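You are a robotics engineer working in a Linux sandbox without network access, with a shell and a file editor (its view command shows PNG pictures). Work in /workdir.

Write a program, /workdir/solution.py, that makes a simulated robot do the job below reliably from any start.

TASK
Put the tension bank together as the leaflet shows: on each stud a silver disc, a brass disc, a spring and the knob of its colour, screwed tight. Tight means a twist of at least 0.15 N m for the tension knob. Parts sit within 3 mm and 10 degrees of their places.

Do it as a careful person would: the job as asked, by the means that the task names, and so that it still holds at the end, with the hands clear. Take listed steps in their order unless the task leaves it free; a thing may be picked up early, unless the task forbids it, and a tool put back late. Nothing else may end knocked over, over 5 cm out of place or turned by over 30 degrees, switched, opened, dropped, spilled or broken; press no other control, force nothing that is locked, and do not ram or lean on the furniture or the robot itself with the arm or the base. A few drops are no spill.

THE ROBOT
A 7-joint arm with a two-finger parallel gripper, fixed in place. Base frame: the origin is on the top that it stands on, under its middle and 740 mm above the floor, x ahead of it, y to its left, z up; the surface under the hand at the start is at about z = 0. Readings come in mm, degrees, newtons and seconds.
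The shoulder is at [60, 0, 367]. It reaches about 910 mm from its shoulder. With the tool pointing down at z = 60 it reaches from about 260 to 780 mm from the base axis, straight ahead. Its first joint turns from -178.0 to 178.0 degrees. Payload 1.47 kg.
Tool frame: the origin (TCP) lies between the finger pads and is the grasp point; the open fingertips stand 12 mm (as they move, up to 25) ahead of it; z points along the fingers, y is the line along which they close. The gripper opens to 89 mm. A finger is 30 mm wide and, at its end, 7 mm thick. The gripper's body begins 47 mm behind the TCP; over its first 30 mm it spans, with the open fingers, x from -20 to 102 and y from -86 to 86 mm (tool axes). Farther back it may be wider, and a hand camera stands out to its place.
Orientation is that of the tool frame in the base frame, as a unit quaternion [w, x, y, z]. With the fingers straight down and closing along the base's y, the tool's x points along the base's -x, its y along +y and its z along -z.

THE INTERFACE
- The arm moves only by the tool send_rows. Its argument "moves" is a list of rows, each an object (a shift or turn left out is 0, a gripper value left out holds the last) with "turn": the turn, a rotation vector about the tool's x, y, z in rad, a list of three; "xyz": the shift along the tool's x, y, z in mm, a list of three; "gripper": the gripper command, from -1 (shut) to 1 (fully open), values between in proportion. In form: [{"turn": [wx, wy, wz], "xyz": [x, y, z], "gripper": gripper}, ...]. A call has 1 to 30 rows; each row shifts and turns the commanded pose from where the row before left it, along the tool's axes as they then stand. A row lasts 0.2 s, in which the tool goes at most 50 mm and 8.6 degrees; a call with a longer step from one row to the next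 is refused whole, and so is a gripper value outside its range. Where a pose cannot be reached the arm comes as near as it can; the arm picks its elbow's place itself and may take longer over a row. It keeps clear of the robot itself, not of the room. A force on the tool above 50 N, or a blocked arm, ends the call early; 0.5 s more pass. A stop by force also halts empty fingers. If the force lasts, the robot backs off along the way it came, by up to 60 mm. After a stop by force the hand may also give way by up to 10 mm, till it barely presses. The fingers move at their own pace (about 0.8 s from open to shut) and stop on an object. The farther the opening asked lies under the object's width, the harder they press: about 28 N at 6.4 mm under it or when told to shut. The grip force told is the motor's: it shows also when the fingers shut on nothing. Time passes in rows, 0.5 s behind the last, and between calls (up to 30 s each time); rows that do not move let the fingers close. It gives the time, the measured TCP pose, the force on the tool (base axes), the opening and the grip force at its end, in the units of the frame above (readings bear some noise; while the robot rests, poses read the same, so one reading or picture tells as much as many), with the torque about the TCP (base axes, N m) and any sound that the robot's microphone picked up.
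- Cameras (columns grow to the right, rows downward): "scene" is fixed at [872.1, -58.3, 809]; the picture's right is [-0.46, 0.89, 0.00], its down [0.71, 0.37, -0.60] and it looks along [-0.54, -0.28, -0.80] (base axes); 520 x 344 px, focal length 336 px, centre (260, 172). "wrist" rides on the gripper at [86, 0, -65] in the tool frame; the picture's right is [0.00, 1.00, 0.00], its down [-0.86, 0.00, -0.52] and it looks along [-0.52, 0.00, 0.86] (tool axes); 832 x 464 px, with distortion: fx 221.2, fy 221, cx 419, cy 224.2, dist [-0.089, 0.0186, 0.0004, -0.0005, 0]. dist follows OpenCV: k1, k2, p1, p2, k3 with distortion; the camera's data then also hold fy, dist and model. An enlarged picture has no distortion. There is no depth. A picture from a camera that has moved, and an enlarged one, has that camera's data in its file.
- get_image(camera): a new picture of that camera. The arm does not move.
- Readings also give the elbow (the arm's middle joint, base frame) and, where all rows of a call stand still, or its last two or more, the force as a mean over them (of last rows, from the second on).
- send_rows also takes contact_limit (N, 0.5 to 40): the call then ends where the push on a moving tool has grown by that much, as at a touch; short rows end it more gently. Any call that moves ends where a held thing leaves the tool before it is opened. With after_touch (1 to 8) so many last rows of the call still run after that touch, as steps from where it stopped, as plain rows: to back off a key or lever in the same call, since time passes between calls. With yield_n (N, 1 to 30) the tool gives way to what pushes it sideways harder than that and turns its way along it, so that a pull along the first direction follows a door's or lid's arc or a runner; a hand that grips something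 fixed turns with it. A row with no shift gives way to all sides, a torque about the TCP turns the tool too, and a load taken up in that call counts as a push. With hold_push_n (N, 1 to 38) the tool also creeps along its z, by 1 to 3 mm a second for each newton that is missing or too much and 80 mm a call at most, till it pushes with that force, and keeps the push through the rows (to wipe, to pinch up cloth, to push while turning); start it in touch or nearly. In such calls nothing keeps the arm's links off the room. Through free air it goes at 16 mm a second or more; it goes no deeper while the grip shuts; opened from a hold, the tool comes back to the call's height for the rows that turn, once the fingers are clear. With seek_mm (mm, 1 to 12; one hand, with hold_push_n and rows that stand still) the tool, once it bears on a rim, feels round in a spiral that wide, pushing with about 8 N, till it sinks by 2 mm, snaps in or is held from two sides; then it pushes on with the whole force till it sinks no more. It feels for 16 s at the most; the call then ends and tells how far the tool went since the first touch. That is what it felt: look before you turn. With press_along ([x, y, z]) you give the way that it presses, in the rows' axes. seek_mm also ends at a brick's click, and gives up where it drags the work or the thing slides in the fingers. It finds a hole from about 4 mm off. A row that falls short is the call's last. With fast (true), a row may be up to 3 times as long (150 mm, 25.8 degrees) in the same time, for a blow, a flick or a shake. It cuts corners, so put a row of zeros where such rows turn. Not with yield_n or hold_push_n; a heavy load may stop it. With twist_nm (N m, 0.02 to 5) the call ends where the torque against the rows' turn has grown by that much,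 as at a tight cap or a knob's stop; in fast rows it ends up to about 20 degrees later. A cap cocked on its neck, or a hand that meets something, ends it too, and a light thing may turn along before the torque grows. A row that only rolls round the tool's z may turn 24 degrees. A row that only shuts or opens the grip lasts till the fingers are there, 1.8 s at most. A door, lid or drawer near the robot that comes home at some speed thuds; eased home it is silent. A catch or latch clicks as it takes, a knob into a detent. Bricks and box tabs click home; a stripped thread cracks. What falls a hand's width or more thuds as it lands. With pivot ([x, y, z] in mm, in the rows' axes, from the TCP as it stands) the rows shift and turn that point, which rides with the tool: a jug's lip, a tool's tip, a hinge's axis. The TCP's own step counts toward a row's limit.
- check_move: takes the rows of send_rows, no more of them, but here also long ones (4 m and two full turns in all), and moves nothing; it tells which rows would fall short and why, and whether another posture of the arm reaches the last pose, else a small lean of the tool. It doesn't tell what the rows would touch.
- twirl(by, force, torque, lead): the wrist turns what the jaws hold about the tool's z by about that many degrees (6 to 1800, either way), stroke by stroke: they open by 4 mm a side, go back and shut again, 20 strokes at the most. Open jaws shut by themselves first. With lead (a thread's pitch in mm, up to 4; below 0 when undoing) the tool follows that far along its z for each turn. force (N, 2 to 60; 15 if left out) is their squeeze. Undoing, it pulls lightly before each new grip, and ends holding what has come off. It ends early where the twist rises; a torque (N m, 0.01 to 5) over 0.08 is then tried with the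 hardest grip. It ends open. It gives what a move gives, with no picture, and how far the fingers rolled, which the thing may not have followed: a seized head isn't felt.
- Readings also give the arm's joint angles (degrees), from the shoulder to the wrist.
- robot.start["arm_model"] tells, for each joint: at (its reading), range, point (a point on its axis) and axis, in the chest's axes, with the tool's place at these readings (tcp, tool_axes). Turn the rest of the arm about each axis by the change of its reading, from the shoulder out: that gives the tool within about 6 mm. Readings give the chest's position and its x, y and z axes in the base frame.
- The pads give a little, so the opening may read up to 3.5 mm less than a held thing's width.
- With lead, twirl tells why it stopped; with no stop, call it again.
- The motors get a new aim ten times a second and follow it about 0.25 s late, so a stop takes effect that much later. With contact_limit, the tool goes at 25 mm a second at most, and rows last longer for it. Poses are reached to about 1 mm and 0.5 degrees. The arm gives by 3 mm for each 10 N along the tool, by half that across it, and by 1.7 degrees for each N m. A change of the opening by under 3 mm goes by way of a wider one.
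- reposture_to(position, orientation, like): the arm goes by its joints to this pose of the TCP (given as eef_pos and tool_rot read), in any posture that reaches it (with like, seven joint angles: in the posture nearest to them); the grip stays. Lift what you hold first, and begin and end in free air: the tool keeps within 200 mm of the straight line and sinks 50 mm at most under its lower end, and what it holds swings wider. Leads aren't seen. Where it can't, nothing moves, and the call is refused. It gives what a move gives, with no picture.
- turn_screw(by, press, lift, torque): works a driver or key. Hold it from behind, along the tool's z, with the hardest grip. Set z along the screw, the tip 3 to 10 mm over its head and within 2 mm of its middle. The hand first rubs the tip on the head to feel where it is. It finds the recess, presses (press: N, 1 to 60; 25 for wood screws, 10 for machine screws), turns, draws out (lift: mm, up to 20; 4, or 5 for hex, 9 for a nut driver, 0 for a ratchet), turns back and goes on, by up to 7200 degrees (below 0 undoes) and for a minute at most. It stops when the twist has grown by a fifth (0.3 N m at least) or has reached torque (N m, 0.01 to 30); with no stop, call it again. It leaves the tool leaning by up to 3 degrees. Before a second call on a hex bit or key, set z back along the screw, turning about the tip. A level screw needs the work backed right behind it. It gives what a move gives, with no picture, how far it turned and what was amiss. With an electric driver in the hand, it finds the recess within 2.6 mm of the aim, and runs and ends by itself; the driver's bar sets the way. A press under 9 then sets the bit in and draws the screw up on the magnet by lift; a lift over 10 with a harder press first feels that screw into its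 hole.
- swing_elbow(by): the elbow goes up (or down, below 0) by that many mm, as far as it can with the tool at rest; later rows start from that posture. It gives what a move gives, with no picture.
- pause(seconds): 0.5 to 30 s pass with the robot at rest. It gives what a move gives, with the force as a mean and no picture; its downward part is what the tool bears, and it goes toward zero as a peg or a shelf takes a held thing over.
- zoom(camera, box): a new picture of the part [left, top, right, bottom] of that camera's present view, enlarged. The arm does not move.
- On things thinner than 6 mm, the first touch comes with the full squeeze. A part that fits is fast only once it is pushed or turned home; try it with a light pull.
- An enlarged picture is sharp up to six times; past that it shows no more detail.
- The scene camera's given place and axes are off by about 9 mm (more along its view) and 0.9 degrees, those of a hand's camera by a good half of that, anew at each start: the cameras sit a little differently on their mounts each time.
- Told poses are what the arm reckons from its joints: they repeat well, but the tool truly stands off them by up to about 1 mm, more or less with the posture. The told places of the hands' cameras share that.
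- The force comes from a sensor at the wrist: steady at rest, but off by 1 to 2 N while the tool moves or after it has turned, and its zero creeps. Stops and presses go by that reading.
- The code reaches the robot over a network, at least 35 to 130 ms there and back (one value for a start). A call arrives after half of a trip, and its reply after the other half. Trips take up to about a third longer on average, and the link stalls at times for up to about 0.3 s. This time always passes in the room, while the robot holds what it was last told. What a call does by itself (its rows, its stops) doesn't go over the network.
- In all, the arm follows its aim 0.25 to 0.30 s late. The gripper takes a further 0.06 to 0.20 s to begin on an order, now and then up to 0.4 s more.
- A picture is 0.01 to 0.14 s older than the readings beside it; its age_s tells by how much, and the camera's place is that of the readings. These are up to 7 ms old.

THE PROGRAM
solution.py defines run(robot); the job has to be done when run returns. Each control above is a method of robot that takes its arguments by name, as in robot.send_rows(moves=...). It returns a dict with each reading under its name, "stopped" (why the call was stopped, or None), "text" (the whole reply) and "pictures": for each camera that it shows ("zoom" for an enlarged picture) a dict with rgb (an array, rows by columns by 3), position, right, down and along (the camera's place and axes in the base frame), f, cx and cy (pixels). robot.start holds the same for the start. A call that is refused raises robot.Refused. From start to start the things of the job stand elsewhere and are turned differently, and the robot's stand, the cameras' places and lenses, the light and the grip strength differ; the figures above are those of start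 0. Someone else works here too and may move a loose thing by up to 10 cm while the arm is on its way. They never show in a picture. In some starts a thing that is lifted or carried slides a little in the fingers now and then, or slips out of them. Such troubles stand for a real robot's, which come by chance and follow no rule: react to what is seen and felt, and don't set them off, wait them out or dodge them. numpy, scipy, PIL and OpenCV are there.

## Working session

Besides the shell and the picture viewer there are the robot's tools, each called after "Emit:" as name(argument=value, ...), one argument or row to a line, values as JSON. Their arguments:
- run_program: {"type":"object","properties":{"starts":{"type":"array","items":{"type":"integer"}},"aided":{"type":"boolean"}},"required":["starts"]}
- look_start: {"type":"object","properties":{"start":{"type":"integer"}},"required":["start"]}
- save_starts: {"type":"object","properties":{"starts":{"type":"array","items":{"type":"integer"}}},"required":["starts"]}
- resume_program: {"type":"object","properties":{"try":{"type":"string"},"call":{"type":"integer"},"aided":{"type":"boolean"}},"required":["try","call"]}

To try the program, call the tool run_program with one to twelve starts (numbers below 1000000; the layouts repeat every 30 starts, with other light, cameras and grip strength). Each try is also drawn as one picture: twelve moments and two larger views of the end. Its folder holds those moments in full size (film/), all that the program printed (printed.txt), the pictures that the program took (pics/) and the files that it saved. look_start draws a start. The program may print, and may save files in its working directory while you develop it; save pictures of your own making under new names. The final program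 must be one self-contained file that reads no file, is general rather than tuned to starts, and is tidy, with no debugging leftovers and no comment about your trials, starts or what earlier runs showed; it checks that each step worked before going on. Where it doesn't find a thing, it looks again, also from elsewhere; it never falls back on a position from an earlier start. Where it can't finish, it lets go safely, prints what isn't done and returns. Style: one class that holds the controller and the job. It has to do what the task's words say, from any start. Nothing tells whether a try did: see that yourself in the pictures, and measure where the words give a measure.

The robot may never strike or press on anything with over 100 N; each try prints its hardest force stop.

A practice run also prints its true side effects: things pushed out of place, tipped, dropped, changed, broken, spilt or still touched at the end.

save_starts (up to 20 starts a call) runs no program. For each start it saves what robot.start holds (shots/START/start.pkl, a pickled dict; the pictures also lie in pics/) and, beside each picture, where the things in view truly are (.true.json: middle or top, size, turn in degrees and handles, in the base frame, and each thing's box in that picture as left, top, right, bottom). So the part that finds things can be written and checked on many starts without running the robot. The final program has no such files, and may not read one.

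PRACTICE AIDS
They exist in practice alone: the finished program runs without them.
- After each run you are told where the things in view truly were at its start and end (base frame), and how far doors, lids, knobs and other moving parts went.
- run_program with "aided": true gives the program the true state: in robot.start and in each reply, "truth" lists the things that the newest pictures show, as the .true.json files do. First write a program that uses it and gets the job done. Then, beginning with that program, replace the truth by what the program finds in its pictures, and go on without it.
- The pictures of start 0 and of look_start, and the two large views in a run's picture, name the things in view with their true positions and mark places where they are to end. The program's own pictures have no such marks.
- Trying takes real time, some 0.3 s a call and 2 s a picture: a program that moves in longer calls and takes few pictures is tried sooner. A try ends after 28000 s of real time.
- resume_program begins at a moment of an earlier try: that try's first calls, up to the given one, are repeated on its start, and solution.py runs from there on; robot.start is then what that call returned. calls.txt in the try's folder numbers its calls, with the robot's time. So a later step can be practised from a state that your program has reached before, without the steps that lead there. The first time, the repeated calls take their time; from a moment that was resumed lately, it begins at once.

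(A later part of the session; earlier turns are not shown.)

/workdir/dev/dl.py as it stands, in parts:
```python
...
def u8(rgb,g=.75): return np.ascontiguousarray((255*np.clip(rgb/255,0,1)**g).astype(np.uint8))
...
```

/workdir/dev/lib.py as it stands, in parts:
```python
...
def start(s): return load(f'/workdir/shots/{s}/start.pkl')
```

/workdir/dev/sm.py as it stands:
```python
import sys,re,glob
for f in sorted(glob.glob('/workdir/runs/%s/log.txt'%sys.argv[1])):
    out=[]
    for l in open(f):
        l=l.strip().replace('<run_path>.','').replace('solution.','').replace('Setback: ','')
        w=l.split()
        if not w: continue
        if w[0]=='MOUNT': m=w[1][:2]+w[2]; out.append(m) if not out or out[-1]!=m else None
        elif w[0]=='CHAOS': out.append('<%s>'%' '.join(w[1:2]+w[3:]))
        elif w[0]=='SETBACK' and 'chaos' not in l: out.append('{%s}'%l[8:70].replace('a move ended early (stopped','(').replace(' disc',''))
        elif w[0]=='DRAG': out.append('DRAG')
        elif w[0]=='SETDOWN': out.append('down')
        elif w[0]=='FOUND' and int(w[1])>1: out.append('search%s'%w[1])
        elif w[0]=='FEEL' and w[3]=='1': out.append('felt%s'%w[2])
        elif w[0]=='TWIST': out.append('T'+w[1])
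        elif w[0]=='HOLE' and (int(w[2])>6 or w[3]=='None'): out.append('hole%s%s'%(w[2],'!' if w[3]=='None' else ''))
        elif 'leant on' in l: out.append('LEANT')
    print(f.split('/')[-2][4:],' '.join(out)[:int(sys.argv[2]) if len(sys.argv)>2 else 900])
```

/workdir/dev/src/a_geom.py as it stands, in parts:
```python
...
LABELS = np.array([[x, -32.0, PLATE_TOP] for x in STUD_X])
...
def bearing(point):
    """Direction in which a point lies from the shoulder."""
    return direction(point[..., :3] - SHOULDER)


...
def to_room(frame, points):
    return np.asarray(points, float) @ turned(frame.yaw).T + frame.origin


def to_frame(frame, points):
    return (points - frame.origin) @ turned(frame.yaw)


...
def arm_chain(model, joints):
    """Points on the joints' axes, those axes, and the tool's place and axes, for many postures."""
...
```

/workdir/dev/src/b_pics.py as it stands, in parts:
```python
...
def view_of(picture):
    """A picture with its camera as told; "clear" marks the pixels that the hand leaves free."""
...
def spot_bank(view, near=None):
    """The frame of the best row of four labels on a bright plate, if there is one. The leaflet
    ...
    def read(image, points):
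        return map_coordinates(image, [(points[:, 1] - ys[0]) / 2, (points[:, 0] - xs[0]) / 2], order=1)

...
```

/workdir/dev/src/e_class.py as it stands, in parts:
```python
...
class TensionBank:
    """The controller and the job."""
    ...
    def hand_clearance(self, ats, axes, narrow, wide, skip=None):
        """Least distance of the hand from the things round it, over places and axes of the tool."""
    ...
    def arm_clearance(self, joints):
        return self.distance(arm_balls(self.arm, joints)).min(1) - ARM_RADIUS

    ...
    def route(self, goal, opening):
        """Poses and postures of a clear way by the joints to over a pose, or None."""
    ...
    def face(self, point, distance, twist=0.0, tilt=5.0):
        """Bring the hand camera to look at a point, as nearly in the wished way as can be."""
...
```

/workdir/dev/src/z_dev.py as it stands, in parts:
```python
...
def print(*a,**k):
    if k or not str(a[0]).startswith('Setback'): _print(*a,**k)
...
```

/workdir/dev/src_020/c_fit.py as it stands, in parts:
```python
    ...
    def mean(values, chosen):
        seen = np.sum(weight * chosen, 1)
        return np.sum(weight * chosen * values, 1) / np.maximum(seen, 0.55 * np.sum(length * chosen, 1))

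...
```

Emit:
run_program(
  starts=[106,1030,68,73,110,117,90,71,89,64,121,132],
  aided=true,
)

```text
start 106: the program ran to its end; ended at 906 s after 622 calls; force stops 0; side effects: none; picture: runs/028_start106/film.png
truly, at the start (base frame, mm): lower tension disc middle [350.0, 320.0, 19.0], turned 0.0 degrees; upper tension disc middle [740.0, 320.0, 19.0], turned 0.0 degrees; cone spring middle [217.0, 281.0, 16.0], turned 165.0 degrees; lower tension disc middle [285.0, 320.0, 19.0], turned 0.0 degrees; upper tension disc middle [805.0, 320.0, 19.0], turned 0.0 degrees; cone spring middle [440.0, 97.0, 16.0], turned 32.0 degrees; lower tension disc middle [350.0, 255.0, 19.0], turned 0.0 degrees; upper tension disc middle [740.0, 255.0, 19.0], turned 0.0 degrees; cone spring middle [506.0, 11.0, 8.0], turned 73.0 degrees; lower tension disc middle [285.0, 255.0, 19.0], turned 0.0 degrees; upper tension disc middle [805.0, 255.0, 19.0], turned 0.0 degrees; cone spring middle [489.0, 140.0, 16.0], turned -88.0 degrees; tension knob middle [531.0, 97.0, 16.0], turned 154.0 degrees; tension knob middle [540.0, 321.0, 16.0], turned -118.0 degrees; tension knob middle [621.0, 357.0, 16.0], turned 54.0 degrees; tension knob middle [670.0, -91.0, 8.0], turned 121.0 degrees
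truly, at the end (base frame, mm): lower tension disc middle [643.0, 235.0, 31.0], turned 37.0 degrees; upper tension disc middle [447.0, 235.0, 36.0], turned 16.0 degrees; cone spring middle [513.0, 236.0, 46.0], turned 140.0 degrees; upper tension disc middle [513.0, 235.0, 36.0], turned 0.0 degrees; lower tension disc middle [577.0, 235.0, 31.0], turned -23.0 degrees; upper tension disc middle [643.0, 235.0, 36.0], turned 6.0 degrees; cone spring middle [643.0, 235.0, 46.0], turned 88.0 degrees; upper tension disc middle [577.0, 235.0, 36.0], turned 100.0 degrees; cone spring middle [578.0, 235.0, 46.0], turned 47.0 degrees; tension knob middle [448.0, 235.0, 68.0], turned 172.0 degrees; tension knob middle [513.0, 235.0, 68.0], turned -124.0 degrees; tension knob middle [578.0, 235.0, 68.0], turned 39.0 degrees; tension knob middle [643.0, 235.0, 68.0], turned 152.0 degrees; tension bank middle [545.0, 235.0, 38.0], turned 0.0 degrees; tension bank board middle [545.0, 205.0, 10.0], turned 0.0 degrees; tension bank leaflet middle [545.0, 484.0, 133.0], turned 0.0 degrees
The tension bank is assembled and tight.

start 1030: the program ran to its end; ended at 2118 s after 1566 calls; force stops 0; side effects: tension knob red is still touched; picture: runs/028_start1030/film.png
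truly, at the start (base frame, mm): lower tension disc middle [686.0, 92.0, 19.0], turned -135.0 degrees; upper tension disc middle [410.0, -184.0, 19.0], turned -135.0 degrees; cone spring middle [460.0, 146.0, 16.0], turned 19.0 degrees; lower tension disc middle [732.0, 138.0, 19.0], turned -135.0 degrees; upper tension disc middle [364.0, -230.0, 19.0], turned -135.0 degrees; cone spring middle [263.0, 113.0, 8.0], turned -88.0 degrees; lower tension disc middle [640.0, 138.0, 19.0], turned -135.0 degrees; upper tension disc middle [364.0, -138.0, 19.0], turned -135.0 degrees; cone spring middle [398.0, 151.0, 16.0], turned -167.0 degrees; lower tension disc middle [686.0, 184.0, 19.0], turned -135.0 degrees; upper tension disc middle [318.0, -184.0, 19.0], turned -135.0 degrees; cone spring middle [502.0, 324.0, 8.0], turned 46.0 degrees; tension knob middle [436.0, -375.0, 8.0], turned -1.0 degrees; tension knob middle [198.0, -171.0, 16.0], turned 38.0 degrees; tension knob middle [453.0, 84.0, 16.0], turned 167.0 degrees; tension knob middle [287.0, -45.0, 16.0], turned -79.0 degrees
truly, at the end (base frame, mm): lower tension disc middle [466.0, -9.0, 31.0], turned 180.0 degrees; upper tension disc middle [466.0, -9.0, 36.0], turned -150.0 degrees; cone spring middle [420.0, -56.0, 46.0], turned -9.0 degrees; lower tension disc middle [512.0, 37.0, 31.0], turned -106.0 degrees; upper tension disc middle [511.0, 37.0, 36.0], turned -142.0 degrees; cone spring middle [466.0, -9.0, 46.0], turned -162.0 degrees; lower tension disc middle [420.0, -55.0, 31.0], turned 159.0 degrees; upper tension disc middle [557.0, 83.0, 36.0], turned -68.0 degrees; cone spring middle [466.0, -9.0, 58.0], turned 153.0 degrees; lower tension disc middle [557.0, 83.0, 31.0], turned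 -98.0 degrees; upper tension disc middle [419.0, -55.0, 36.0], turned -161.0 degrees; cone spring middle [557.0, 82.0, 46.0], turned 91.0 degrees; tension knob middle [557.0, 83.0, 68.0], turned 54.0 degrees; tension knob middle [511.0, 37.0, 68.0], turned -121.0 degrees; tension knob middle [464.0, -12.0, 79.0], turned -166.0 degrees; tension knob middle [287.0, -45.0, 16.0], turned -79.0 degrees
ABORTED

start 68: the program ran to its end; ended at 1320 s after 856 calls; force stops 0; side effects: none; picture: runs/028_start68/film.png
truly, at the start (base frame, mm): lower tension disc middle [250.0, 420.0, 19.0], turned 0.0 degrees; upper tension disc middle [640.0, 420.0, 19.0], turned 0.0 degrees; cone spring middle [433.0, 178.0, 16.0], turned 76.0 degrees; lower tension disc middle [185.0, 420.0, 19.0], turned 0.0 degrees; upper tension disc middle [705.0, 420.0, 19.0], turned 0.0 degrees; cone spring middle [123.0, 455.0, 16.0], turned 51.0 degrees; lower tension disc middle [250.0, 355.0, 19.0], turned 0.0 degrees; upper tension disc middle [640.0, 355.0, 19.0], turned 0.0 degrees; cone spring middle [304.0, 240.0, 16.0], turned 69.0 degrees; lower tension disc middle [185.0, 355.0, 19.0], turned 0.0 degrees; upper tension disc middle [705.0, 355.0, 19.0], turned 0.0 degrees; cone spring middle [486.0, 226.0, 16.0], turned 41.0 degrees; tension knob middle [667.0, 286.0, 16.0], turned 159.0 degrees; tension knob middle [755.0, 210.0, 16.0], turned 15.0 degrees; tension knob middle [546.0, 204.0, 16.0], turned 28.0 degrees; tension knob middle [499.0, 422.0, 16.0], turned 80.0 degrees
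truly, at the end (base frame, mm): lower tension disc middle [543.0, 334.0, 31.0], turned -33.0 degrees; upper tension disc middle [478.0, 335.0, 36.0], turned 5.0 degrees; cone spring middle [348.0, 336.0, 46.0], turned 100.0 degrees; lower tension disc middle [413.0, 335.0, 31.0], turned -32.0 degrees; upper tension disc middle [543.0, 335.0, 36.0], turned -100.0 degrees; cone spring middle [478.0, 335.0, 46.0], turned 20.0 degrees; lower tension disc middle [478.0, 335.0, 31.0], turned -22.0 degrees; upper tension disc middle [412.0, 335.0, 36.0], turned 12.0 degrees; lower tension disc middle [348.0, 335.0, 31.0], turned -28.0 degrees; upper tension disc middle [347.0, 335.0, 36.0], turned 21.0 degrees; cone spring middle [544.0, 335.0, 46.0], turned 102.0 degrees; tension knob middle [348.0, 335.0, 68.0], turned -132.0 degrees; tension knob middle [413.0, 335.0, 68.0], turned -101.0 degrees; tension knob middle [478.0, 335.0, 68.0], turned 45.0 degrees; tension knob middle [543.0, 335.0, 68.0], turned 84.0 degrees; tension bank middle [445.0, 335.0, 38.0], turned 0.0 degrees
The tension bank is assembled and tight.

start 73: the program ran to its end; ended at 669 s after 360 calls; force stops 0; side effects: none; picture: runs/028_start73/film.png
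truly, at the start (base frame, mm): lower tension disc middle [250.0, 420.0, 19.0], turned 0.0 degrees; upper tension disc middle [640.0, 420.0, 19.0], turned 0.0 degrees; cone spring middle [195.0, 290.0, 16.0], turned 156.0 degrees; lower tension disc middle [185.0, 420.0, 19.0], turned 0.0 degrees; upper tension disc middle [705.0, 420.0, 19.0], turned 0.0 degrees; cone spring middle [270.0, 179.0, 16.0], turned -141.0 degrees; lower tension disc middle [250.0, 355.0, 19.0], turned 0.0 degrees; upper tension disc middle [640.0, 355.0, 19.0], turned 0.0 degrees; cone spring middle [524.0, 186.0, 16.0], turned 115.0 degrees; lower tension disc middle [185.0, 355.0, 19.0], turned 0.0 degrees; upper tension disc middle [705.0, 355.0, 19.0], turned 0.0 degrees; tension knob middle [574.0, 419.0, 16.0], turned -93.0 degrees; tension knob middle [355.0, 251.0, 16.0], turned 142.0 degrees; tension knob middle [414.0, 175.0, 16.0], turned -47.0 degrees; tension knob middle [529.0, 455.0, 16.0], turned -1.0 degrees; tension bank board middle [445.0, 305.0, 10.0], turned 0.0 degrees
truly, at the end (base frame, mm): lower tension disc middle [413.0, 336.0, 31.0], turned 27.0 degrees; upper tension disc middle [347.0, 335.0, 36.0], turned 75.0 degrees; cone spring middle [195.0, 290.0, 16.0], turned 156.0 degrees; lower tension disc middle [347.0, 335.0, 31.0], turned -29.0 degrees; upper tension disc middle [477.0, 335.0, 36.0], turned 3.0 degrees; cone spring middle [270.0, 179.0, 16.0], turned -141.0 degrees; lower tension disc middle [542.0, 335.0, 31.0], turned -29.0 degrees; upper tension disc middle [484.0, 360.0, 44.0], turned 153.0 degrees; cone spring middle [524.0, 186.0, 16.0], turned 115.0 degrees; lower tension disc middle [478.0, 335.0, 31.0], turned -40.0 degrees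; upper tension disc middle [413.0, 335.0, 36.0], turned 15.0 degrees; cone spring middle [123.0, 455.0, 16.0], turned 14.0 degrees; tension knob middle [574.0, 419.0, 16.0], turned -93.0 degrees; tension knob middle [355.0, 251.0, 16.0], turned 142.0 degrees; tension knob middle [414.0, 175.0, 16.0], turned -47.0 degrees; tension knob middle [529.0, 455.0, 16.0], turned -1.0 degrees
ABORTED

start 110: the program ran to its end; ended at 862 s after 594 calls; force stops 0; side effects: none; picture: runs/028_start110/film.png
truly, at the start (base frame, mm): lower tension disc middle [250.0, 420.0, 19.0], turned 0.0 degrees; upper tension disc middle [640.0, 420.0, 19.0], turned 0.0 degrees; cone spring middle [133.0, 331.0, 16.0], turned 126.0 degrees; lower tension disc middle [185.0, 420.0, 19.0], turned 0.0 degrees; upper tension disc middle [705.0, 420.0, 19.0], turned 0.0 degrees; cone spring middle [347.0, 454.0, 16.0], turned 72.0 degrees; lower tension disc middle [250.0, 355.0, 19.0], turned 0.0 degrees; upper tension disc middle [640.0, 355.0, 19.0], turned 0.0 degrees; cone spring middle [453.0, 422.0, 16.0], turned -160.0 degrees; lower tension disc middle [185.0, 355.0, 19.0], turned 0.0 degrees; upper tension disc middle [705.0, 355.0, 19.0], turned 0.0 degrees; cone spring middle [402.0, 451.0, 16.0], turned -17.0 degrees; tension knob middle [457.0, 125.0, 8.0], turned 37.0 degrees; tension knob middle [587.0, 454.0, 16.0], turned 74.0 degrees; tension knob middle [395.0, 208.0, 16.0], turned -107.0 degrees; tension knob middle [797.0, 236.0, 16.0], turned -120.0 degrees
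truly, at the end (base frame, mm): upper tension disc middle [348.0, 334.0, 36.0], turned 25.0 degrees; cone spring middle [542.0, 336.0, 46.0], turned 83.0 degrees; upper tension disc middle [412.0, 334.0, 36.0], turned 78.0 degrees; cone spring middle [479.0, 335.0, 46.0], turned 75.0 degrees; lower tension disc middle [478.0, 334.0, 31.0], turned 6.0 degrees; upper tension disc middle [478.0, 335.0, 36.0], turned 53.0 degrees; cone spring middle [348.0, 334.0, 46.0], turned -153.0 degrees; lower tension disc middle [543.0, 335.0, 31.0], turned -35.0 degrees; upper tension disc middle [543.0, 334.0, 36.0], turned 7.0 degrees; cone spring middle [412.0, 335.0, 46.0], turned -13.0 degrees; tension knob middle [348.0, 334.0, 68.0], turned 4.0 degrees; tension knob middle [413.0, 334.0, 68.0], turned 58.0 degrees; tension knob middle [478.0, 335.0, 68.0], turned -99.0 degrees; tension knob middle [543.0, 335.0, 68.0], turned -102.0 degrees; tension bank middle [445.0, 334.0, 38.0], turned 0.0 degrees; tension bank board middle [445.0, 305.0, 10.0], turned 0.0 degrees
The tension bank is assembled and tight.

start 117: the program ran to its end; ended at 992 s after 633 calls; force stops 0; side effects: none; picture: runs/028_start117/film.png
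truly, at the start (base frame, mm): lower tension disc middle [403.0, 191.0, 19.0], turned -45.0 degrees; upper tension disc middle [679.0, -85.0, 19.0], turned -45.0 degrees; cone spring middle [451.0, -107.0, 16.0], turned 74.0 degrees; lower tension disc middle [357.0, 237.0, 19.0], turned -45.0 degrees; upper tension disc middle [725.0, -131.0, 19.0], turned -45.0 degrees; cone spring middle [547.0, 45.0, 16.0], turned 76.0 degrees; lower tension disc middle [357.0, 145.0, 19.0], turned -45.0 degrees; upper tension disc middle [633.0, -131.0, 19.0], turned -45.0 degrees; cone spring middle [398.0, 284.0, 8.0], turned -155.0 degrees; lower tension disc middle [311.0, 191.0, 19.0], turned -45.0 degrees; upper tension disc middle [679.0, -177.0, 19.0], turned -45.0 degrees; cone spring middle [335.0, 38.0, 16.0], turned -65.0 degrees; tension knob middle [512.0, -185.0, 16.0], turned -57.0 degrees; tension knob middle [513.0, -267.0, 16.0], turned 74.0 degrees; tension knob middle [583.0, -168.0, 16.0], turned -35.0 degrees; tension knob middle [761.0, -219.0, 16.0], turned -14.0 degrees
truly, at the end (base frame, mm): lower tension disc middle [412.0, 62.0, 31.0], turned -66.0 degrees; upper tension disc middle [458.0, 16.0, 36.0], turned -38.0 degrees; cone spring middle [457.0, 16.0, 46.0], turned 91.0 degrees; lower tension disc middle [550.0, -76.0, 31.0], turned -24.0 degrees; upper tension disc middle [504.0, -30.0, 36.0], turned -51.0 degrees; cone spring middle [412.0, 62.0, 46.0], turned 74.0 degrees; lower tension disc middle [504.0, -30.0, 31.0], turned -20.0 degrees; upper tension disc middle [550.0, -76.0, 36.0], turned 8.0 degrees; cone spring middle [525.0, -12.0, 36.0], turned 105.0 degrees; lower tension disc middle [458.0, 16.0, 31.0], turned -77.0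 degrees; upper tension disc middle [412.0, 62.0, 36.0], turned -19.0 degrees; cone spring middle [505.0, -30.0, 46.0], turned -73.0 degrees; tension knob middle [512.0, -185.0, 16.0], turned -57.0 degrees; tension knob middle [513.0, -267.0, 16.0], turned 74.0 degrees; tension knob middle [583.0, -168.0, 16.0], turned -35.0 degrees; tension knob middle [761.0, -219.0, 16.0], turned -14.0 degrees
ABORTED

start 90: the program ran to its end; ended at 926 s after 535 calls; force stops 0; side effects: none; picture: runs/028_start90/film.png
truly, at the start (base frame, mm): lower tension disc middle [550.0, -420.0, 19.0], turned 180.0 degrees; upper tension disc middle [160.0, -420.0, 19.0], turned 180.0 degrees; cone spring middle [361.0, -261.0, 16.0], turned 65.0 degrees; lower tension disc middle [615.0, -420.0, 19.0], turned 180.0 degrees; upper tension disc middle [95.0, -420.0, 19.0], turned 180.0 degrees; cone spring middle [391.0, -452.0, 16.0], turned -107.0 degrees; lower tension disc middle [550.0, -355.0, 19.0], turned 180.0 degrees; upper tension disc middle [160.0, -355.0, 19.0], turned 180.0 degrees; cone spring middle [348.0, -200.0, 16.0], turned -58.0 degrees; lower tension disc middle [615.0, -355.0, 19.0], turned 180.0 degrees; upper tension disc middle [95.0, -355.0, 19.0], turned 180.0 degrees; cone spring middle [652.0, -128.0, 8.0], turned -55.0 degrees; tension knob middle [231.0, -420.0, 16.0], turned 140.0 degrees; tension knob middle [162.0, -163.0, 16.0], turned 163.0 degrees; tension knob middle [9.0, -435.0, 16.0], turned -42.0 degrees; tension knob middle [282.0, -425.0, 16.0], turned -114.0 degrees
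truly, at the end (base frame, mm): lower tension disc middle [258.0, -335.0, 31.0], turned 137.0 degrees; upper tension disc middle [387.0, -335.0, 36.0], turned -164.0 degrees; cone spring middle [361.0, -261.0, 16.0], turned 66.0 degrees; lower tension disc middle [322.0, -335.0, 31.0], turned -141.0 degrees; upper tension disc middle [452.0, -335.0, 36.0], turned 178.0 degrees; cone spring middle [391.0, -452.0, 16.0], turned -107.0 degrees; lower tension disc middle [387.0, -335.0, 31.0], turned 133.0 degrees; upper tension disc middle [553.0, -183.0, 23.0], turned 71.0 degrees; lower tension disc middle [453.0, -335.0, 31.0], turned 142.0 degrees; upper tension disc middle [322.0, -335.0, 36.0], turned -164.0 degrees; cone spring middle [652.0, -128.0, 8.0], turned -55.0 degrees; tension knob middle [231.0, -420.0, 16.0], turned 140.0 degrees; tension knob middle [162.0, -163.0, 16.0], turned 163.0 degrees; tension knob middle [9.0, -435.0, 16.0], turned -42.0 degrees; tension knob middle [282.0, -425.0, 16.0], turned -114.0 degrees; tension bank board middle [355.0, -305.0, 10.0], turned -180.0 degrees
ABORTED

start 71: the program ran to its end; ended at 637 s after 422 calls; force stops 0; side effects: none; picture: runs/028_start71/film.png
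truly, at the start (base frame, mm): lower tension disc middle [250.0, 420.0, 19.0], turned 0.0 degrees; upper tension disc middle [640.0, 420.0, 19.0], turned 0.0 degrees; cone spring middle [399.0, 127.0, 8.0], turned -60.0 degrees; lower tension disc middle [185.0, 420.0, 19.0], turned 0.0 degrees; upper tension disc middle [705.0, 420.0, 19.0], turned 0.0 degrees; cone spring middle [376.0, 415.0, 16.0], turned -23.0 degrees; lower tension disc middle [250.0, 355.0, 19.0], turned 0.0 degrees; upper tension disc middle [640.0, 355.0, 19.0], turned 0.0 degrees; cone spring middle [138.0, 478.0, 8.0], turned -5.0 degrees; lower tension disc middle [185.0, 355.0, 19.0], turned 0.0 degrees; upper tension disc middle [705.0, 355.0, 19.0], turned 0.0 degrees; cone spring middle [212.0, 275.0, 16.0], turned 47.0 degrees; tension knob middle [491.0, 438.0, 16.0], turned 69.0 degrees; tension knob middle [482.0, 232.0, 16.0], turned 120.0 degrees; tension knob middle [733.0, 285.0, 16.0], turned -66.0 degrees; tension knob middle [568.0, 444.0, 16.0], turned 55.0 degrees
truly, at the end (base frame, mm): lower tension disc middle [412.0, 334.0, 31.0], turned -25.0 degrees; upper tension disc middle [640.0, 420.0, 19.0], turned 0.0 degrees; cone spring middle [399.0, 127.0, 8.0], turned -60.0 degrees; lower tension disc middle [347.0, 335.0, 31.0], turned -24.0 degrees; upper tension disc middle [705.0, 420.0, 19.0], turned 0.0 degrees; cone spring middle [376.0, 415.0, 16.0], turned -23.0 degrees; lower tension disc middle [478.0, 334.0, 31.0], turned -54.0 degrees; upper tension disc middle [640.0, 355.0, 19.0], turned 0.0 degrees; cone spring middle [138.0, 478.0, 8.0], turned -5.0 degrees; lower tension disc middle [471.0, 386.0, 21.0], turned 37.0 degrees; upper tension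 disc middle [705.0, 355.0, 19.0], turned 0.0 degrees; tension knob middle [491.0, 438.0, 16.0], turned 69.0 degrees; tension knob middle [480.0, 233.0, 16.0], turned 115.0 degrees; tension knob middle [733.0, 285.0, 16.0], turned -66.0 degrees; tension knob middle [568.0, 444.0, 16.0], turned 55.0 degrees; tension bank board middle [445.0, 305.0, 10.0], turned 0.0 degrees
ABORTED

start 89: the program ran to its end; ended at 802 s after 549 calls; force stops 0; side effects: none; picture: runs/028_start89/film.png
truly, at the start (base frame, mm): lower tension disc middle [200.0, 420.0, 19.0], turned 0.0 degrees; upper tension disc middle [590.0, 420.0, 19.0], turned 0.0 degrees; cone spring middle [62.0, 300.0, 16.0], turned -30.0 degrees; lower tension disc middle [135.0, 420.0, 19.0], turned 0.0 degrees; upper tension disc middle [655.0, 420.0, 19.0], turned 0.0 degrees; cone spring middle [266.0, 263.0, 16.0], turned -148.0 degrees; lower tension disc middle [200.0, 355.0, 19.0], turned 0.0 degrees; upper tension disc middle [590.0, 355.0, 19.0], turned 0.0 degrees; cone spring middle [167.0, 309.0, 16.0], turned -31.0 degrees; lower tension disc middle [135.0, 355.0, 19.0], turned 0.0 degrees; upper tension disc middle [655.0, 355.0, 19.0], turned 0.0 degrees; cone spring middle [255.0, 170.0, 16.0], turned -176.0 degrees; tension knob middle [351.0, 176.0, 16.0], turned -165.0 degrees; tension knob middle [567.0, 170.0, 16.0], turned 105.0 degrees; tension knob middle [707.0, 487.0, 14.0], turned -176.0 degrees; tension knob middle [751.0, 233.0, 16.0], turned 19.0 degrees
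truly, at the end (base frame, mm): lower tension disc middle [363.0, 335.0, 31.0], turned 19.0 degrees; upper tension disc middle [363.0, 335.0, 36.0], turned 6.0 degrees; cone spring middle [363.0, 336.0, 46.0], turned -65.0 degrees; lower tension disc middle [492.0, 335.0, 31.0], turned 26.0 degrees; upper tension disc middle [427.0, 335.0, 36.0], turned 1.0 degrees; cone spring middle [299.0, 336.0, 46.0], turned -147.0 degrees; lower tension disc middle [427.0, 335.0, 31.0], turned -29.0 degrees; upper tension disc middle [493.0, 335.0, 36.0], turned 3.0 degrees; cone spring middle [429.0, 335.0, 46.0], turned -71.0 degrees; lower tension disc middle [297.0, 335.0, 31.0], turned -22.0 degrees; upper tension disc middle [298.0, 335.0, 36.0], turned 23.0 degrees; cone spring middle [494.0, 336.0, 46.0], turned -148.0 degrees; tension knob middle [298.0, 335.0, 68.0], turned -141.0 degrees; tension knob middle [363.0, 335.0, 68.0], turned 135.0 degrees; tension knob middle [428.0, 335.0, 68.0], turned 117.0 degrees; tension knob middle [493.0, 335.0, 68.0], turned 38.0 degrees
The tension bank is assembled and tight.

start 64: the program ran to its end; ended at 1143 s after 745 calls; force stops 0; side effects: none; picture: runs/028_start64/film.png
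truly, at the start (base frame, mm): lower tension disc middle [550.0, -420.0, 19.0], turned 180.0 degrees; upper tension disc middle [160.0, -420.0, 19.0], turned 180.0 degrees; cone spring middle [572.0, -155.0, 16.0], turned 117.0 degrees; lower tension disc middle [615.0, -420.0, 19.0], turned 180.0 degrees; upper tension disc middle [95.0, -420.0, 19.0], turned 180.0 degrees; cone spring middle [442.0, -404.0, 16.0], turned -12.0 degrees; lower tension disc middle [550.0, -355.0, 19.0], turned 180.0 degrees; cone spring middle [426.0, -192.0, 16.0], turned 122.0 degrees; lower tension disc middle [615.0, -355.0, 19.0], turned 180.0 degrees; cone spring middle [337.0, -163.0, 16.0], turned -153.0 degrees; tension knob middle [278.0, -194.0, 16.0], turned -13.0 degrees; tension bank board middle [355.0, -305.0, 10.0], turned 180.0 degrees; tension bank middle [355.0, -335.0, 38.0], turned 180.0 degrees
truly, at the end (base frame, mm): lower tension disc middle [257.0, -335.0, 31.0], turned -60.0 degrees; upper tension disc middle [322.0, -335.0, 36.0], turned -99.0 degrees; cone spring middle [453.0, -336.0, 46.0], turned 136.0 degrees; lower tension disc middle [453.0, -335.0, 31.0], turned -132.0 degrees; upper tension disc middle [452.0, -335.0, 36.0], turned 176.0 degrees; cone spring middle [323.0, -336.0, 46.0], turned 15.0 degrees; lower tension disc middle [322.0, -335.0, 31.0], turned 114.0 degrees; upper tension disc middle [388.0, -335.0, 36.0], turned 132.0 degrees; cone spring middle [257.0, -336.0, 46.0], turned 144.0 degrees; lower tension disc middle [388.0, -335.0, 31.0], turned 136.0 degrees; upper tension disc middle [258.0, -335.0, 36.0], turned 167.0 degrees; cone spring middle [388.0, -336.0, 46.0], turned -24.0 degrees; tension knob middle [452.0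, -335.0, 68.0], turned 94.0 degrees; tension knob middle [387.0, -335.0, 68.0], turned -31.0 degrees; tension knob middle [322.0, -335.0, 68.0], turned -23.0 degrees; tension knob middle [257.0, -335.0, 68.0], turned 138.0 degrees
The tension bank is assembled and tight.

start 121: the program ran to its end; ended at 849 s after 489 calls; force stops 1, the hardest at 50 N; side effects: none; picture: runs/028_start121/film.png
truly, at the start (base frame, mm): lower tension disc middle [403.0, 191.0, 19.0], turned -45.0 degrees; upper tension disc middle [679.0, -85.0, 19.0], turned -45.0 degrees; cone spring middle [462.0, -139.0, 16.0], turned -3.0 degrees; lower tension disc middle [357.0, 237.0, 19.0], turned -45.0 degrees; upper tension disc middle [725.0, -131.0, 19.0], turned -45.0 degrees; cone spring middle [392.0, -132.0, 16.0], turned -141.0 degrees; lower tension disc middle [357.0, 145.0, 19.0], turned -45.0 degrees; upper tension disc middle [633.0, -131.0, 19.0], turned -45.0 degrees; cone spring middle [416.0, -57.0, 16.0], turned 147.0 degrees; lower tension disc middle [311.0, 191.0, 19.0], turned -45.0 degrees; upper tension disc middle [679.0, -177.0, 19.0], turned -45.0 degrees; cone spring middle [489.0, 100.0, 16.0], turned 124.0 degrees; tension knob middle [693.0, -266.0, 16.0], turned 79.0 degrees; tension knob middle [590.0, 21.0, 16.0], turned -83.0 degrees; tension knob middle [317.0, -98.0, 16.0], turned 20.0 degrees; tension knob middle [617.0, -240.0, 16.0], turned -140.0 degrees
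truly, at the end (base frame, mm): lower tension disc middle [504.0, -30.0, 31.0], turned -25.0 degrees; upper tension disc middle [412.0, 62.0, 36.0], turned -29.0 degrees; cone spring middle [462.0, -139.0, 16.0], turned -3.0 degrees; lower tension disc middle [457.0, 16.0, 31.0], turned -169.0 degrees; upper tension disc middle [504.0, -30.0, 36.0], turned -109.0 degrees; cone spring middle [392.0, -132.0, 16.0], turned -141.0 degrees; lower tension disc middle [550.0, -76.0, 31.0], turned -84.0 degrees; upper tension disc middle [457.0, 16.0, 36.0], turned 137.0 degrees; cone spring middle [416.0, -57.0, 16.0], turned 147.0 degrees; lower tension disc middle [412.0, 61.0, 31.0], turned -46.0 degrees; upper tension disc middle [679.0, -177.0, 19.0], turned -45.0 degrees; cone spring middle [489.0, 100.0, 16.0], turned 124.0 degrees; tension knob middle [693.0, -266.0, 16.0], turned 78.0 degrees; tension knob middle [590.0, 21.0, 16.0], turned -83.0 degrees; tension knob middle [317.0, -98.0, 16.0], turned 20.0 degrees; tension knob middle [617.0, -240.0, 16.0], turned -140.0 degrees
GAVE UP mount ('brass', 3)
ABORTED

start 132: the program ran to its end; ended at 892 s after 649 calls; force stops 0; side effects: none; picture: runs/028_start132/film.png
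truly, at the start (base frame, mm): lower tension disc middle [420.0, 450.0, 19.0], turned -90.0 degrees; upper tension disc middle [420.0, 60.0, 19.0], turned -90.0 degrees; cone spring middle [229.0, 147.0, 16.0], turned -12.0 degrees; lower tension disc middle [420.0, 515.0, 19.0], turned -90.0 degrees; upper tension disc middle [420.0, -5.0, 19.0], turned -90.0 degrees; cone spring middle [150.0, 439.0, 16.0], turned -143.0 degrees; lower tension disc middle [355.0, 450.0, 19.0], turned -90.0 degrees; upper tension disc middle [355.0, 60.0, 19.0], turned -90.0 degrees; cone spring middle [306.0, 483.0, 16.0], turned -80.0 degrees; lower tension disc middle [355.0, 515.0, 19.0], turned -90.0 degrees; upper tension disc middle [355.0, -5.0, 19.0], turned -90.0 degrees; cone spring middle [443.0, 576.0, 16.0], turned -78.0 degrees; tension knob middle [443.0, 241.0, 16.0], turned 171.0 degrees; tension knob middle [227.0, 384.0, 16.0], turned 89.0 degrees; tension knob middle [418.0, -88.0, 16.0], turned -7.0 degrees; tension knob middle [366.0, -102.0, 16.0], turned 54.0 degrees
truly, at the end (base frame, mm): lower tension disc middle [335.0, 223.0, 31.0], turned -101.0 degrees; upper tension disc middle [335.0, 288.0, 36.0], turned -105.0 degrees; cone spring middle [335.0, 158.0, 46.0], turned -27.0 degrees; lower tension disc middle [335.0, 288.0, 31.0], turned -165.0 degrees; upper tension disc middle [335.0, 352.0, 36.0], turned 18.0 degrees; cone spring middle [334.0, 286.0, 46.0], turned -157.0 degrees; lower tension disc middle [335.0, 158.0, 31.0], turned -146.0 degrees; upper tension disc middle [335.0, 157.0, 36.0], turned -135.0 degrees; cone spring middle [336.0, 354.0, 46.0], turned -93.0 degrees; lower tension disc middle [335.0, 353.0, 31.0], turned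 -54.0 degrees; upper tension disc middle [336.0, 223.0, 36.0], turned -81.0 degrees; cone spring middle [336.0, 223.0, 46.0], turned -74.0 degrees; tension knob middle [335.0, 353.0, 62.0], turned 35.0 degrees; tension knob middle [335.0, 288.0, 68.0], turned 66.0 degrees; tension knob middle [335.0, 223.0, 68.0], turned 48.0 degrees; tension knob middle [335.0, 158.0, 68.0], turned 103.0 degrees
The tension bank is assembled and tight.
```

```bash
cd /workdir; python3 dev/sm.py '028*' 900
```

```text
start1030 si0 si1 <drop> si1 si2 hole7 si3 hole7 br0 br1 br2 br3 sp0 sp1 {the fingers did not close across a spring} sp1 {a spring is not where it was} sp1 <drop> sp1 {found no way to take a spring} sp1 {found no way to take a spring} sp1 DRAG sp1 sp2 <stud 1> felt1 search5 sp2 sp3 ye0 down ye0 gr1 <drop> search2 gr1 hole9 re2 hole12! hole12! {a red knob would not go on to its stud} down re2 hole12! hole12! {a red knob would not go on to its stud} down re2 hole12! hole12! {a red knob would not go on to its stud} down re2 hole12! hole12! {a red knob would not go on to its stud} down re2 hole12! hole12! {a red knob would not go on to its stud} down re2 hole12! hole12! {a red knob would not go on to its stud} down re2 hole12! hole12! {a red knob would not go on to its stud} down re2 hole12! hole12! {a red knob would not go on to its stud} down re2 hole12! hole12! {a red knob would not go on to its st
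start106 si0 <drop> si0 down {a move ended early (it was hindered)} si0 si1 si2 si3 down si3 br0 <drop> br0 br1 br2 <drop> br2 br3 sp0 sp1 <drop> sp1 sp2 sp3 ye0 gr1 re2 bl3
start110 si0 si1 <drop> si1 si2 si3 br0 <drop> br0 br1 <drop> br1 br2 <drop> br2 br3 sp0 sp1 sp2 sp3 ye0 gr1 <drop> gr1 down search2 gr1 down search2 gr1 re2 bl3
start117 si0 {what looked like a silver is a brass} si0 <drop> si0 down search6 si0 si1 si2 <drop> si2 si3 {the fingers did not close across a silver} si3 {a silver is not where it was} si3 br0 br1 br2 br3 <drop> br3 sp0 sp1 sp2 sp3 <drop> search3 sp3 {a spring is not where it was} sp3 {a spring has moved} sp3 DRAG {a spring is not where it was} sp3 {a spring is not where it was} sp3 {a spring is not where it was} sp3 DRAG {a spring is not where it was} sp3 {a spring has moved} sp3 {a spring is not where it was} sp3 DRAG {a spring is not where it was} sp3 {a spring has moved}
start121 {a move ended early (the force on the tool passed its limit at } si0 si1 <drop> si1 si2 <drop> si2 si3 br0 <drop> br0 down br0 br1 <drop> br1 {found no way to take a brass} br1 {found no way to take a brass} br1 DRAG br1 down br1 br2 <drop> br2 down br2 br3 {what looked like a brass is a yellow knob} br3 search20
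start132 si0 si1 si2 <drop> si2 {a silver has moved} si2 {a silver has moved} si2 DRAG si2 {a silver has moved} si2 {a silver has moved} si2 DRAG si2 {a silver has moved} si2 {the fingers did not close across a silver} si2 DRAG si2 si3 br0 br1 br2 <drop> br2 br3 sp0 sp1 sp2 sp3 ye0 <drop> ye0 gr1 re2 bl3
start64 si0 si1 si2 si3 <drop> si3 br0 br1 <drop> br1 {the fingers did not close across a brass} br1 {a brass is not where it was} br1 br2 {what looked like a brass is a yellow knob} br2 br3 DRAG br3 sp0 <drop> sp0 down sp0 {a spring has moved} sp0 {a spring is not where it was} sp0 sp1 <drop> search2 sp1 sp2 down sp2 sp3 ye0 gr1 <stud 2> search3 gr1 re2 bl3
start68 si0 {what looked like a silver is a brass} si0 si1 si2 si3 br0 br1 br2 br3 <drop> br3 down search6 br3 sp0 <drop> sp0 sp1 sp2 sp3 {a spring has moved} sp3 {a spring has moved} sp3 DRAG sp3 <drop> sp3 down {a move ended early (the held thing left the tool; the commande} sp3 ye0 <drop> ye0 gr1 <drop> search13 gr1 down search2 gr1 re2 bl3
start71 si0 si1 <drop> si1 si2 <drop> search11 si2 si3 {found no way to take a silver} si3 {a silver has moved} si3 {found no way to take a silver} si3 {a spring is not where it was} si3 {the fingers did not close across a silver} si3 {a silver has moved} si3 DRAG si3 {a silver has moved} si3 {a silver has moved} si3 DRAG si3 {a silver has moved} si3 {a silver has moved} si3 DRAG si3 {a silver has moved} si3 {the fingers did not close across a silver} si3 DRAG si3 {a silver has moved}
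start73 si0 si1 <drop> si1 si2 si3 br0 <drop> br0 {the fingers did not close across a brass} br0 br1 <drop> br1 {the fingers did not close across a brass} br1 {a brass is not where it was} br1 br2 br3 {what looked like a brass is a yellow knob} br3 {what looked like a brass is a yellow knob} br3 {found no way to take a brass} br3 {found no way to take a brass} br3 {what looked like a yellow knob is a brass} br3 {found no way to take a brass} br3 {found no way to take a brass} br3 {found no way to take a brass} br3 {found no way to take a brass} br3 DRAG {found no way to slide a brass}
start89 si0 {what looked like a silver is a brass} si0 <drop> si0 si1 <drop> si1 si2 si3 br0 br1 br2 br3 sp0 {a spring has moved} sp0 {a spring is not where it was} sp0 sp1 sp2 sp3 ye0 gr1 re2 down re2 down re2 bl3
start90 si0 si1 si2 <drop> si2 si3 br0 br1 <drop> br1 hole8 br2 <stud 3> felt3 search5 br2 br3 {what looked like a brass is a yellow knob} br3 <drop> br3 down br3 {a brass has moved} br3 {a brass is not where it was} br3 down {a move ended early (it was hindered)} br3 {a yellow knob is not where it was} br3 {a yellow knob is not where it was} br3 {a yellow knob is not where it was} br3 {a yellow knob is not where it was} br3 {a yellow knob is not where it was} br3 {a yellow knob is not where it was} br3 {a yellow knob is not where it was} br3 {a yellow knob is not where it was} br3 {a yellow knob is not where it was}
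```

```bash
cd /workdir; head -30 runs/028_start121/log.txt | cut -c1-260; grep -n "SURVEY\|LEAF\|BANK" -A0 runs/028_start121/log.txt | cut -c1-250
```

```text
  #1 reposture_to t2 r1.6 [342.0 210.6 311.2] q [32 -23 4 142 2 60 -116] w89.0 F [0.1 -0.1 0.2] stops so far: 1, the hardest at 50 N | stopped: the force on the tool passed its limit at 50 N (the readings are from after the stop)
SETBACK <run_path>.Setback: a move ended early (the force on the tool passed its limit at 50 N (the readings are from after the stop); the commanded pose is now the measured one)
  #2 reposture_to t5 r2.9 [419.8 -36.1 214.9] q [-8 -13 2 153 1 36 -1] w89.0 F [-0.5 -0.2 0.5] stops so far: 1, the hardest at 50 N
 pic 1 calibrate [420 -36 215 -6 5]
  #4 reposture_to t7 r1.0 [419.1 -26.2 199.5] q [-7 -8 3 150 0 39 -1] w89.0 F [-0.3 -0.5 0.5] stops so far: 1, the hardest at 50 N
 pic 2 calibrate [419 -26 200 -4 0]
  #6 reposture_to t10 r3.2 [376.4 108.2 125.5] q [9 2 11 155 -12 26 122] w89.0 F [-0.5 -0.3 0.4] stops so far: 1, the hardest at 50 N
 pic 3 calibrate [376 108 126 -91 5]
  #8 reposture_to t12 r2.1 [513.6 -50.5 125.8] q [-2 18 -3 133 -8 28 74] w89.0 F [-0.4 -0.3 0.5] stops so far: 1, the hardest at 50 N
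 pic 4 calibrate [514 -50 126 -73 5]
  #10 reposture_to t15 r2.3 [369.3 0.3 119.5] q [24 5 -3 175 40 -25 0] w89.0 F [-0.8 -0.2 0.4] stops so far: 1, the hardest at 50 N
  #12 send_rows t16 r1.0 [370.9 1.0 100.2] q [20 13 -2 174 29 -31 9] w89.0 F [-0.5 -0.2 0.7] stops so far: 1, the hardest at 50 N
 pic 5 calibrate [370 0 100 -19 25]
  #14 send_rows t17 r0.9 [370.8 0.4 120.4] q [25 5 -4 175 40 -25 0] w89.0 F [-0.5 -0.2 0.6] stops so far: 1, the hardest at 50 N
  #15 reposture_to t20 r2.6 [442.2 -28.8 141.8] q [-4 17 -1 128 0 56 -0] w89.0 F [-0.4 -0.3 0.4] stops so far: 1, the hardest at 50 N
 pic 6 calibrate [442 -29 142 -4 -20]
  #17 reposture_to t22 r2.1 [355.9 -5.3 126.1] q [0 -6 -2 165 14 20 -84] w89.0 F [0.1 -0.3 0.6] stops so far: 1, the hardest at 50 N
 pic 7 calibrate [356 -5 126 69 5]
  #19 reposture_to t24 r1.8 [529.9 -164.9 126.2] q [-24 25 3 121 6 36 -113] w89.0 F [0.0 -0.3 0.4] stops so far: 1, the hardest at 50 N
 pic 8 calibrate [530 -165 126 87 5]
BANK [481.6 -6.7 0.0] -45.09 [91.5 0.4 -67.1] grip
  #21 reposture_to t27 r2.2 [515.8 -60.0 306.1] q [-28 -0 1 131 59 64 -122] w89.0 F [0.7 0.3 0.4] stops so far: 1, the hardest at 50 N
 pic 9 measure_leaflet [516 -60 306 60 50]
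LEAF [-18.6 157.1 0.0] [2.0 28.9 420.0]
  #23 reposture_to t32 r4.3 [280.4 212.8 210.9] q [40 -34 8 175 -10 20 32] w89.0 F [0.1 -0.4 0.6] stops so far: 1, the hardest at 50 N
 pic 10 scan [280 213 211 24 20]
  #25 reposture_to t38 r5.1 [427.6 6.4 245.8] q [1 -19 -0 154 1 36 -1] w89.0 F [-0.1 -0.4 0.5] stops so far: 1, the hardest at 50 N
 pic 11 scan [428 6 246 1 10]
  #27 reposture_to t45 r5.1 [691.0 -69.5 225.4] q [-2 32 -4 93 -5 48 38] w89.0 F [-0.2 -0.2 0.9] stops so far: 1, the hardest at 50 N
 pic 12 scan [691 -70 225 -39 10]
21:BANK [481.6 -6.7 0.0] -45.09 [91.5 0.4 -67.1] grip
--
24:LEAF [-18.6 157.1 0.0] [2.0 28.9 420.0]
--
37:SURVEY blue brass brass brass green red silver silver silver silver silver spring spring spring spring yellow
```

View /workdir/runs/028_start121/film.png

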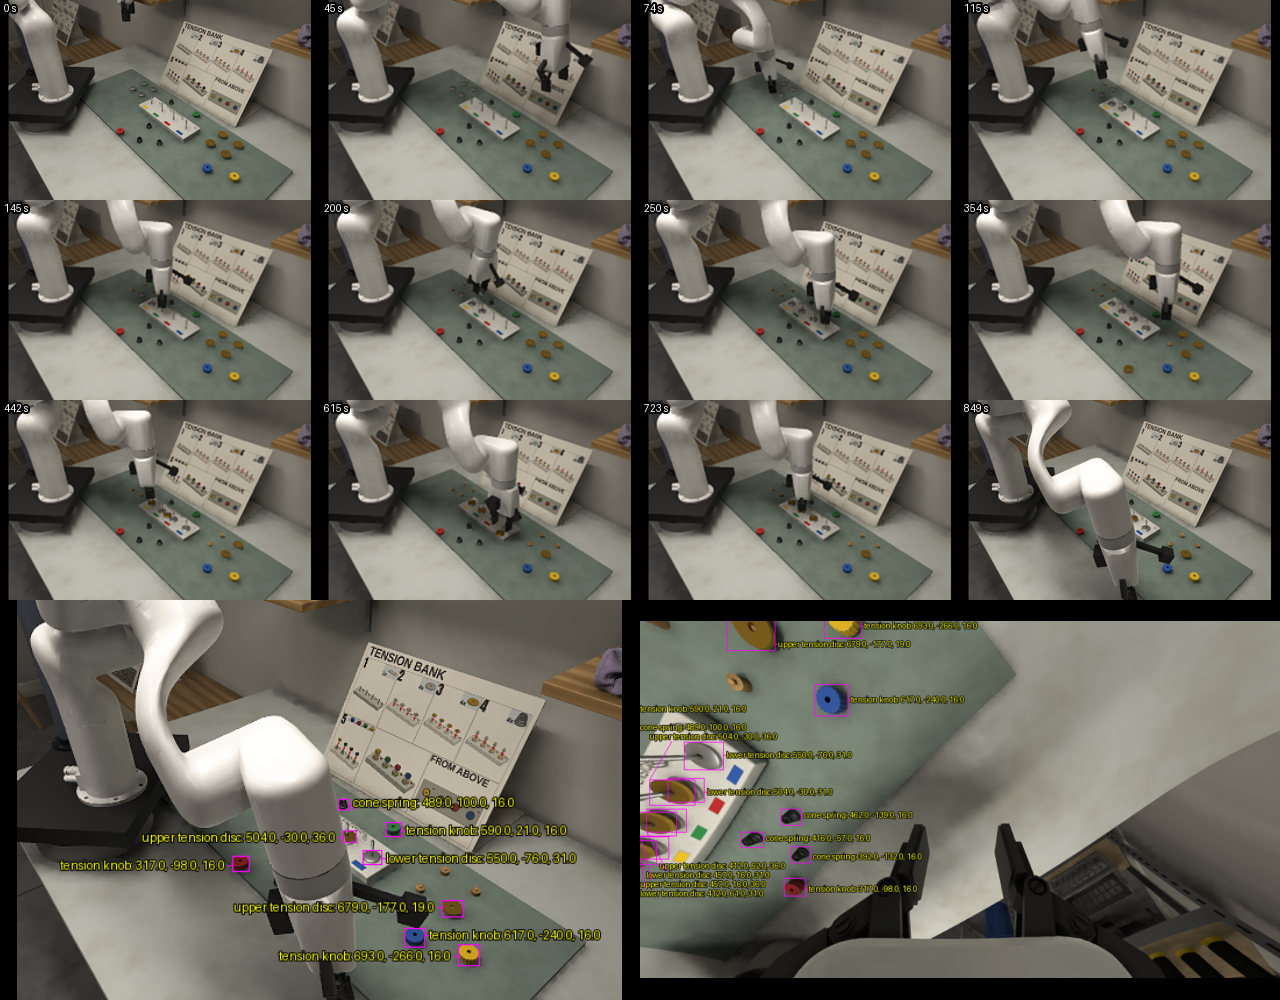

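Emit:
save_starts(
  starts=[121],
)

```text
shots/121: start.pkl, pics/000_scene.true.json, pics/000_wrist.true.json
```

```bash
cd /workdir; ls runs/028_start121/film | head -20; head -3 runs/028_start121/calls.txt | cut -c1-400; ls runs/028_start121 | grep -v "^v" 
```

```text
00_0s.png
01_45s.png
02_74s.png
03_115s.png
04_145s.png
05_200s.png
06_250s.png
07_354s.png
08_442s.png
09_615s.png
10_723s.png
11_849s.png
1 2.0 s reposture_to
2 5.4 s reposture_to
3 5.4 s get_image
calls.txt
film
film.png
log.txt
pics
printed.txt
solution.py
```

```bash
cd /workdir; export OMP_NUM_THREADS=1; cat > dev/t_hit.py <<'EOF'
exec(open('dev/dl.py').read())
st=lib.start(121); C=TensionBank(Record(start=st))
for n in ('wrist','scene'): print(n,spot_bank(view_of(st['pictures'][n])))
C.bank=C.board=spot_bank(view_of(st['pictures']['wrist'])) or spot_bank(view_of(st['pictures']['scene']))
print(st['joint angles'],st['eef_pos'],st['elbow'],C.pose,bearing(C.pose))
ways=[]
def travel(goal,op):
    w=C.route(goal,op); ways.append(w); return w is not None
C.travel=travel; C.face(to_room(C.bank,LABELS.mean(0)),260); print(ways)
T=Record(origin=np.array([481.6,-6.7,0]),yaw=-45.09)
qs=np.linspace(st['joint angles'],ways[-1][0][1],15)
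for x in np.vstack([qs,[32,-23,4,142,2,60,-116]]):
    pts,_,at,ax=arm_chain(C.arm,x[None]); print(x.round(),at[0].round(),'board',to_frame(T,at[0]).round(),'cam',to_frame(T,at[0]+ax[0]@[108,0,-70]).round(),'hand %.0f arm %.0f'%(C.hand_clearance(at,ax,89,89),C.arm_clearance(x[None])[0]))
import PIL.Image as I
a=I.fromarray(u8(np.array(st['pictures']['scene']['rgb'],float))).resize((1040,688)); b=I.fromarray(u8(np.array(st['pictures']['wrist']['rgb'],float)))
W=I.new('RGB',(1040,688+464)); W.paste(a,(0,0)); W.paste(b,(0,688)); W.save('dev/m.png')
EOF
python3 dev/t_hit.py
```

```text
wrist namespace(origin=array([491.63,  -8.37,   0.  ]), yaw=np.float64(-45.0))
scene namespace(origin=array([489.46, -17.2 ,   0.  ]), yaw=np.float64(-44.56921278299137))
[39.7, -24.2, 4.3, 139.9, 1.9, 64.2, -137.3] [307.7, 242.4, 330.2] [2.1, -43.1, 656.1] [307.7 242.4 330.2 180.    0. ] 44.380420741152705
[[(array([421.34, -27.99, 215.27,  -4.33,   5.  ]), array([ -4.43, -13.32,  -0.  , 152.75,   0.02,  35.58,  -0.11]))]]
[  40.  -24.    4.  140.    2.   64. -137.] [307. 243. 330.] board [-300.   53.  330.] cam [-376.  -24.  400.] hand 17 arm 45
[  37.  -23.    4.  141.    2.   62. -128.] [324. 229. 321.] board [-278.   55.  321.] cam [-370.   -3.  391.] hand 6 arm 44
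[  33.  -23.    4.  142.    2.   60. -118.] [340. 214. 313.] board [-256.   55.  313.] cam [-359.   19.  382.] hand 1 arm 44
[  30.  -22.    3.  143.    1.   58. -108.] [354. 198. 304.] board [-235.   54.  304.] cam [-342.   42.  374.] hand 2 arm 46
[ 27. -21.   3. 144.   1.  56. -98.] [368. 180. 296.] board [-213.   51.  296.] cam [-320.   64.  366.] hand 8 arm 51
[ 24. -20.   3. 144.   1.  54. -88.] [380. 162. 287.] board [-191.   47.  287.] cam [-293.   83.  358.] hand 41 arm 61
[ 21. -20.   2. 145.   1.  52. -79.] [390. 143. 279.] board [-170.   41.  279.] cam [-261.   99.  350.] hand 31 arm 75
[ 18. -19.   2. 146.   1.  50. -69.] [400. 123. 271.] board [-149.   33.  271.] cam [-224.  110.  343.] hand 27 arm 92
[ 14. -18.   2. 147.   1.  48. -59.] [407. 102. 263.] board [-129.   24.  263.] cam [-185.  115.  335.] hand 46 arm 98
[ 11. -17.   2. 148.   1.  46. -49.] [414.  81. 254.] board [-110.   14.  254.] cam [-143.  114.  328.] hand 76 arm 94
[  8. -16.   1. 149.   1.  44. -39.] [418.  59. 246.] board [-91.   2. 246.] cam [-100.  106.  322.] hand 115 arm 90
[  5. -16.   1. 150.   0.  42. -30.] [421.  38. 238.] board [-74. -11. 238.] cam [-59.  91. 315.] hand 143 arm 87
[  2. -15.   1. 151.   0.  40. -20.] [423.  16. 231.] board [-57. -26. 231.] cam [-19.  70. 308.] hand 154 arm 84
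[ -1. -14.   0. 152.   0.  38. -10.] [423.  -6. 223.] board [-42. -41. 223.] cam [ 18.  42. 301.] hand 173 arm 82
[ -4. -13.  -0. 153.   0.  36.  -0.] [421. -28. 215.] board [-27. -58. 215.] cam [ 49.   9. 294.] hand 197 arm 81
[  32.  -23.    4.  142.    2.   60. -116.] [343. 209. 313.] board [-251.   54.  313.] cam [-355.   23.  383.] hand 2 arm 46
```

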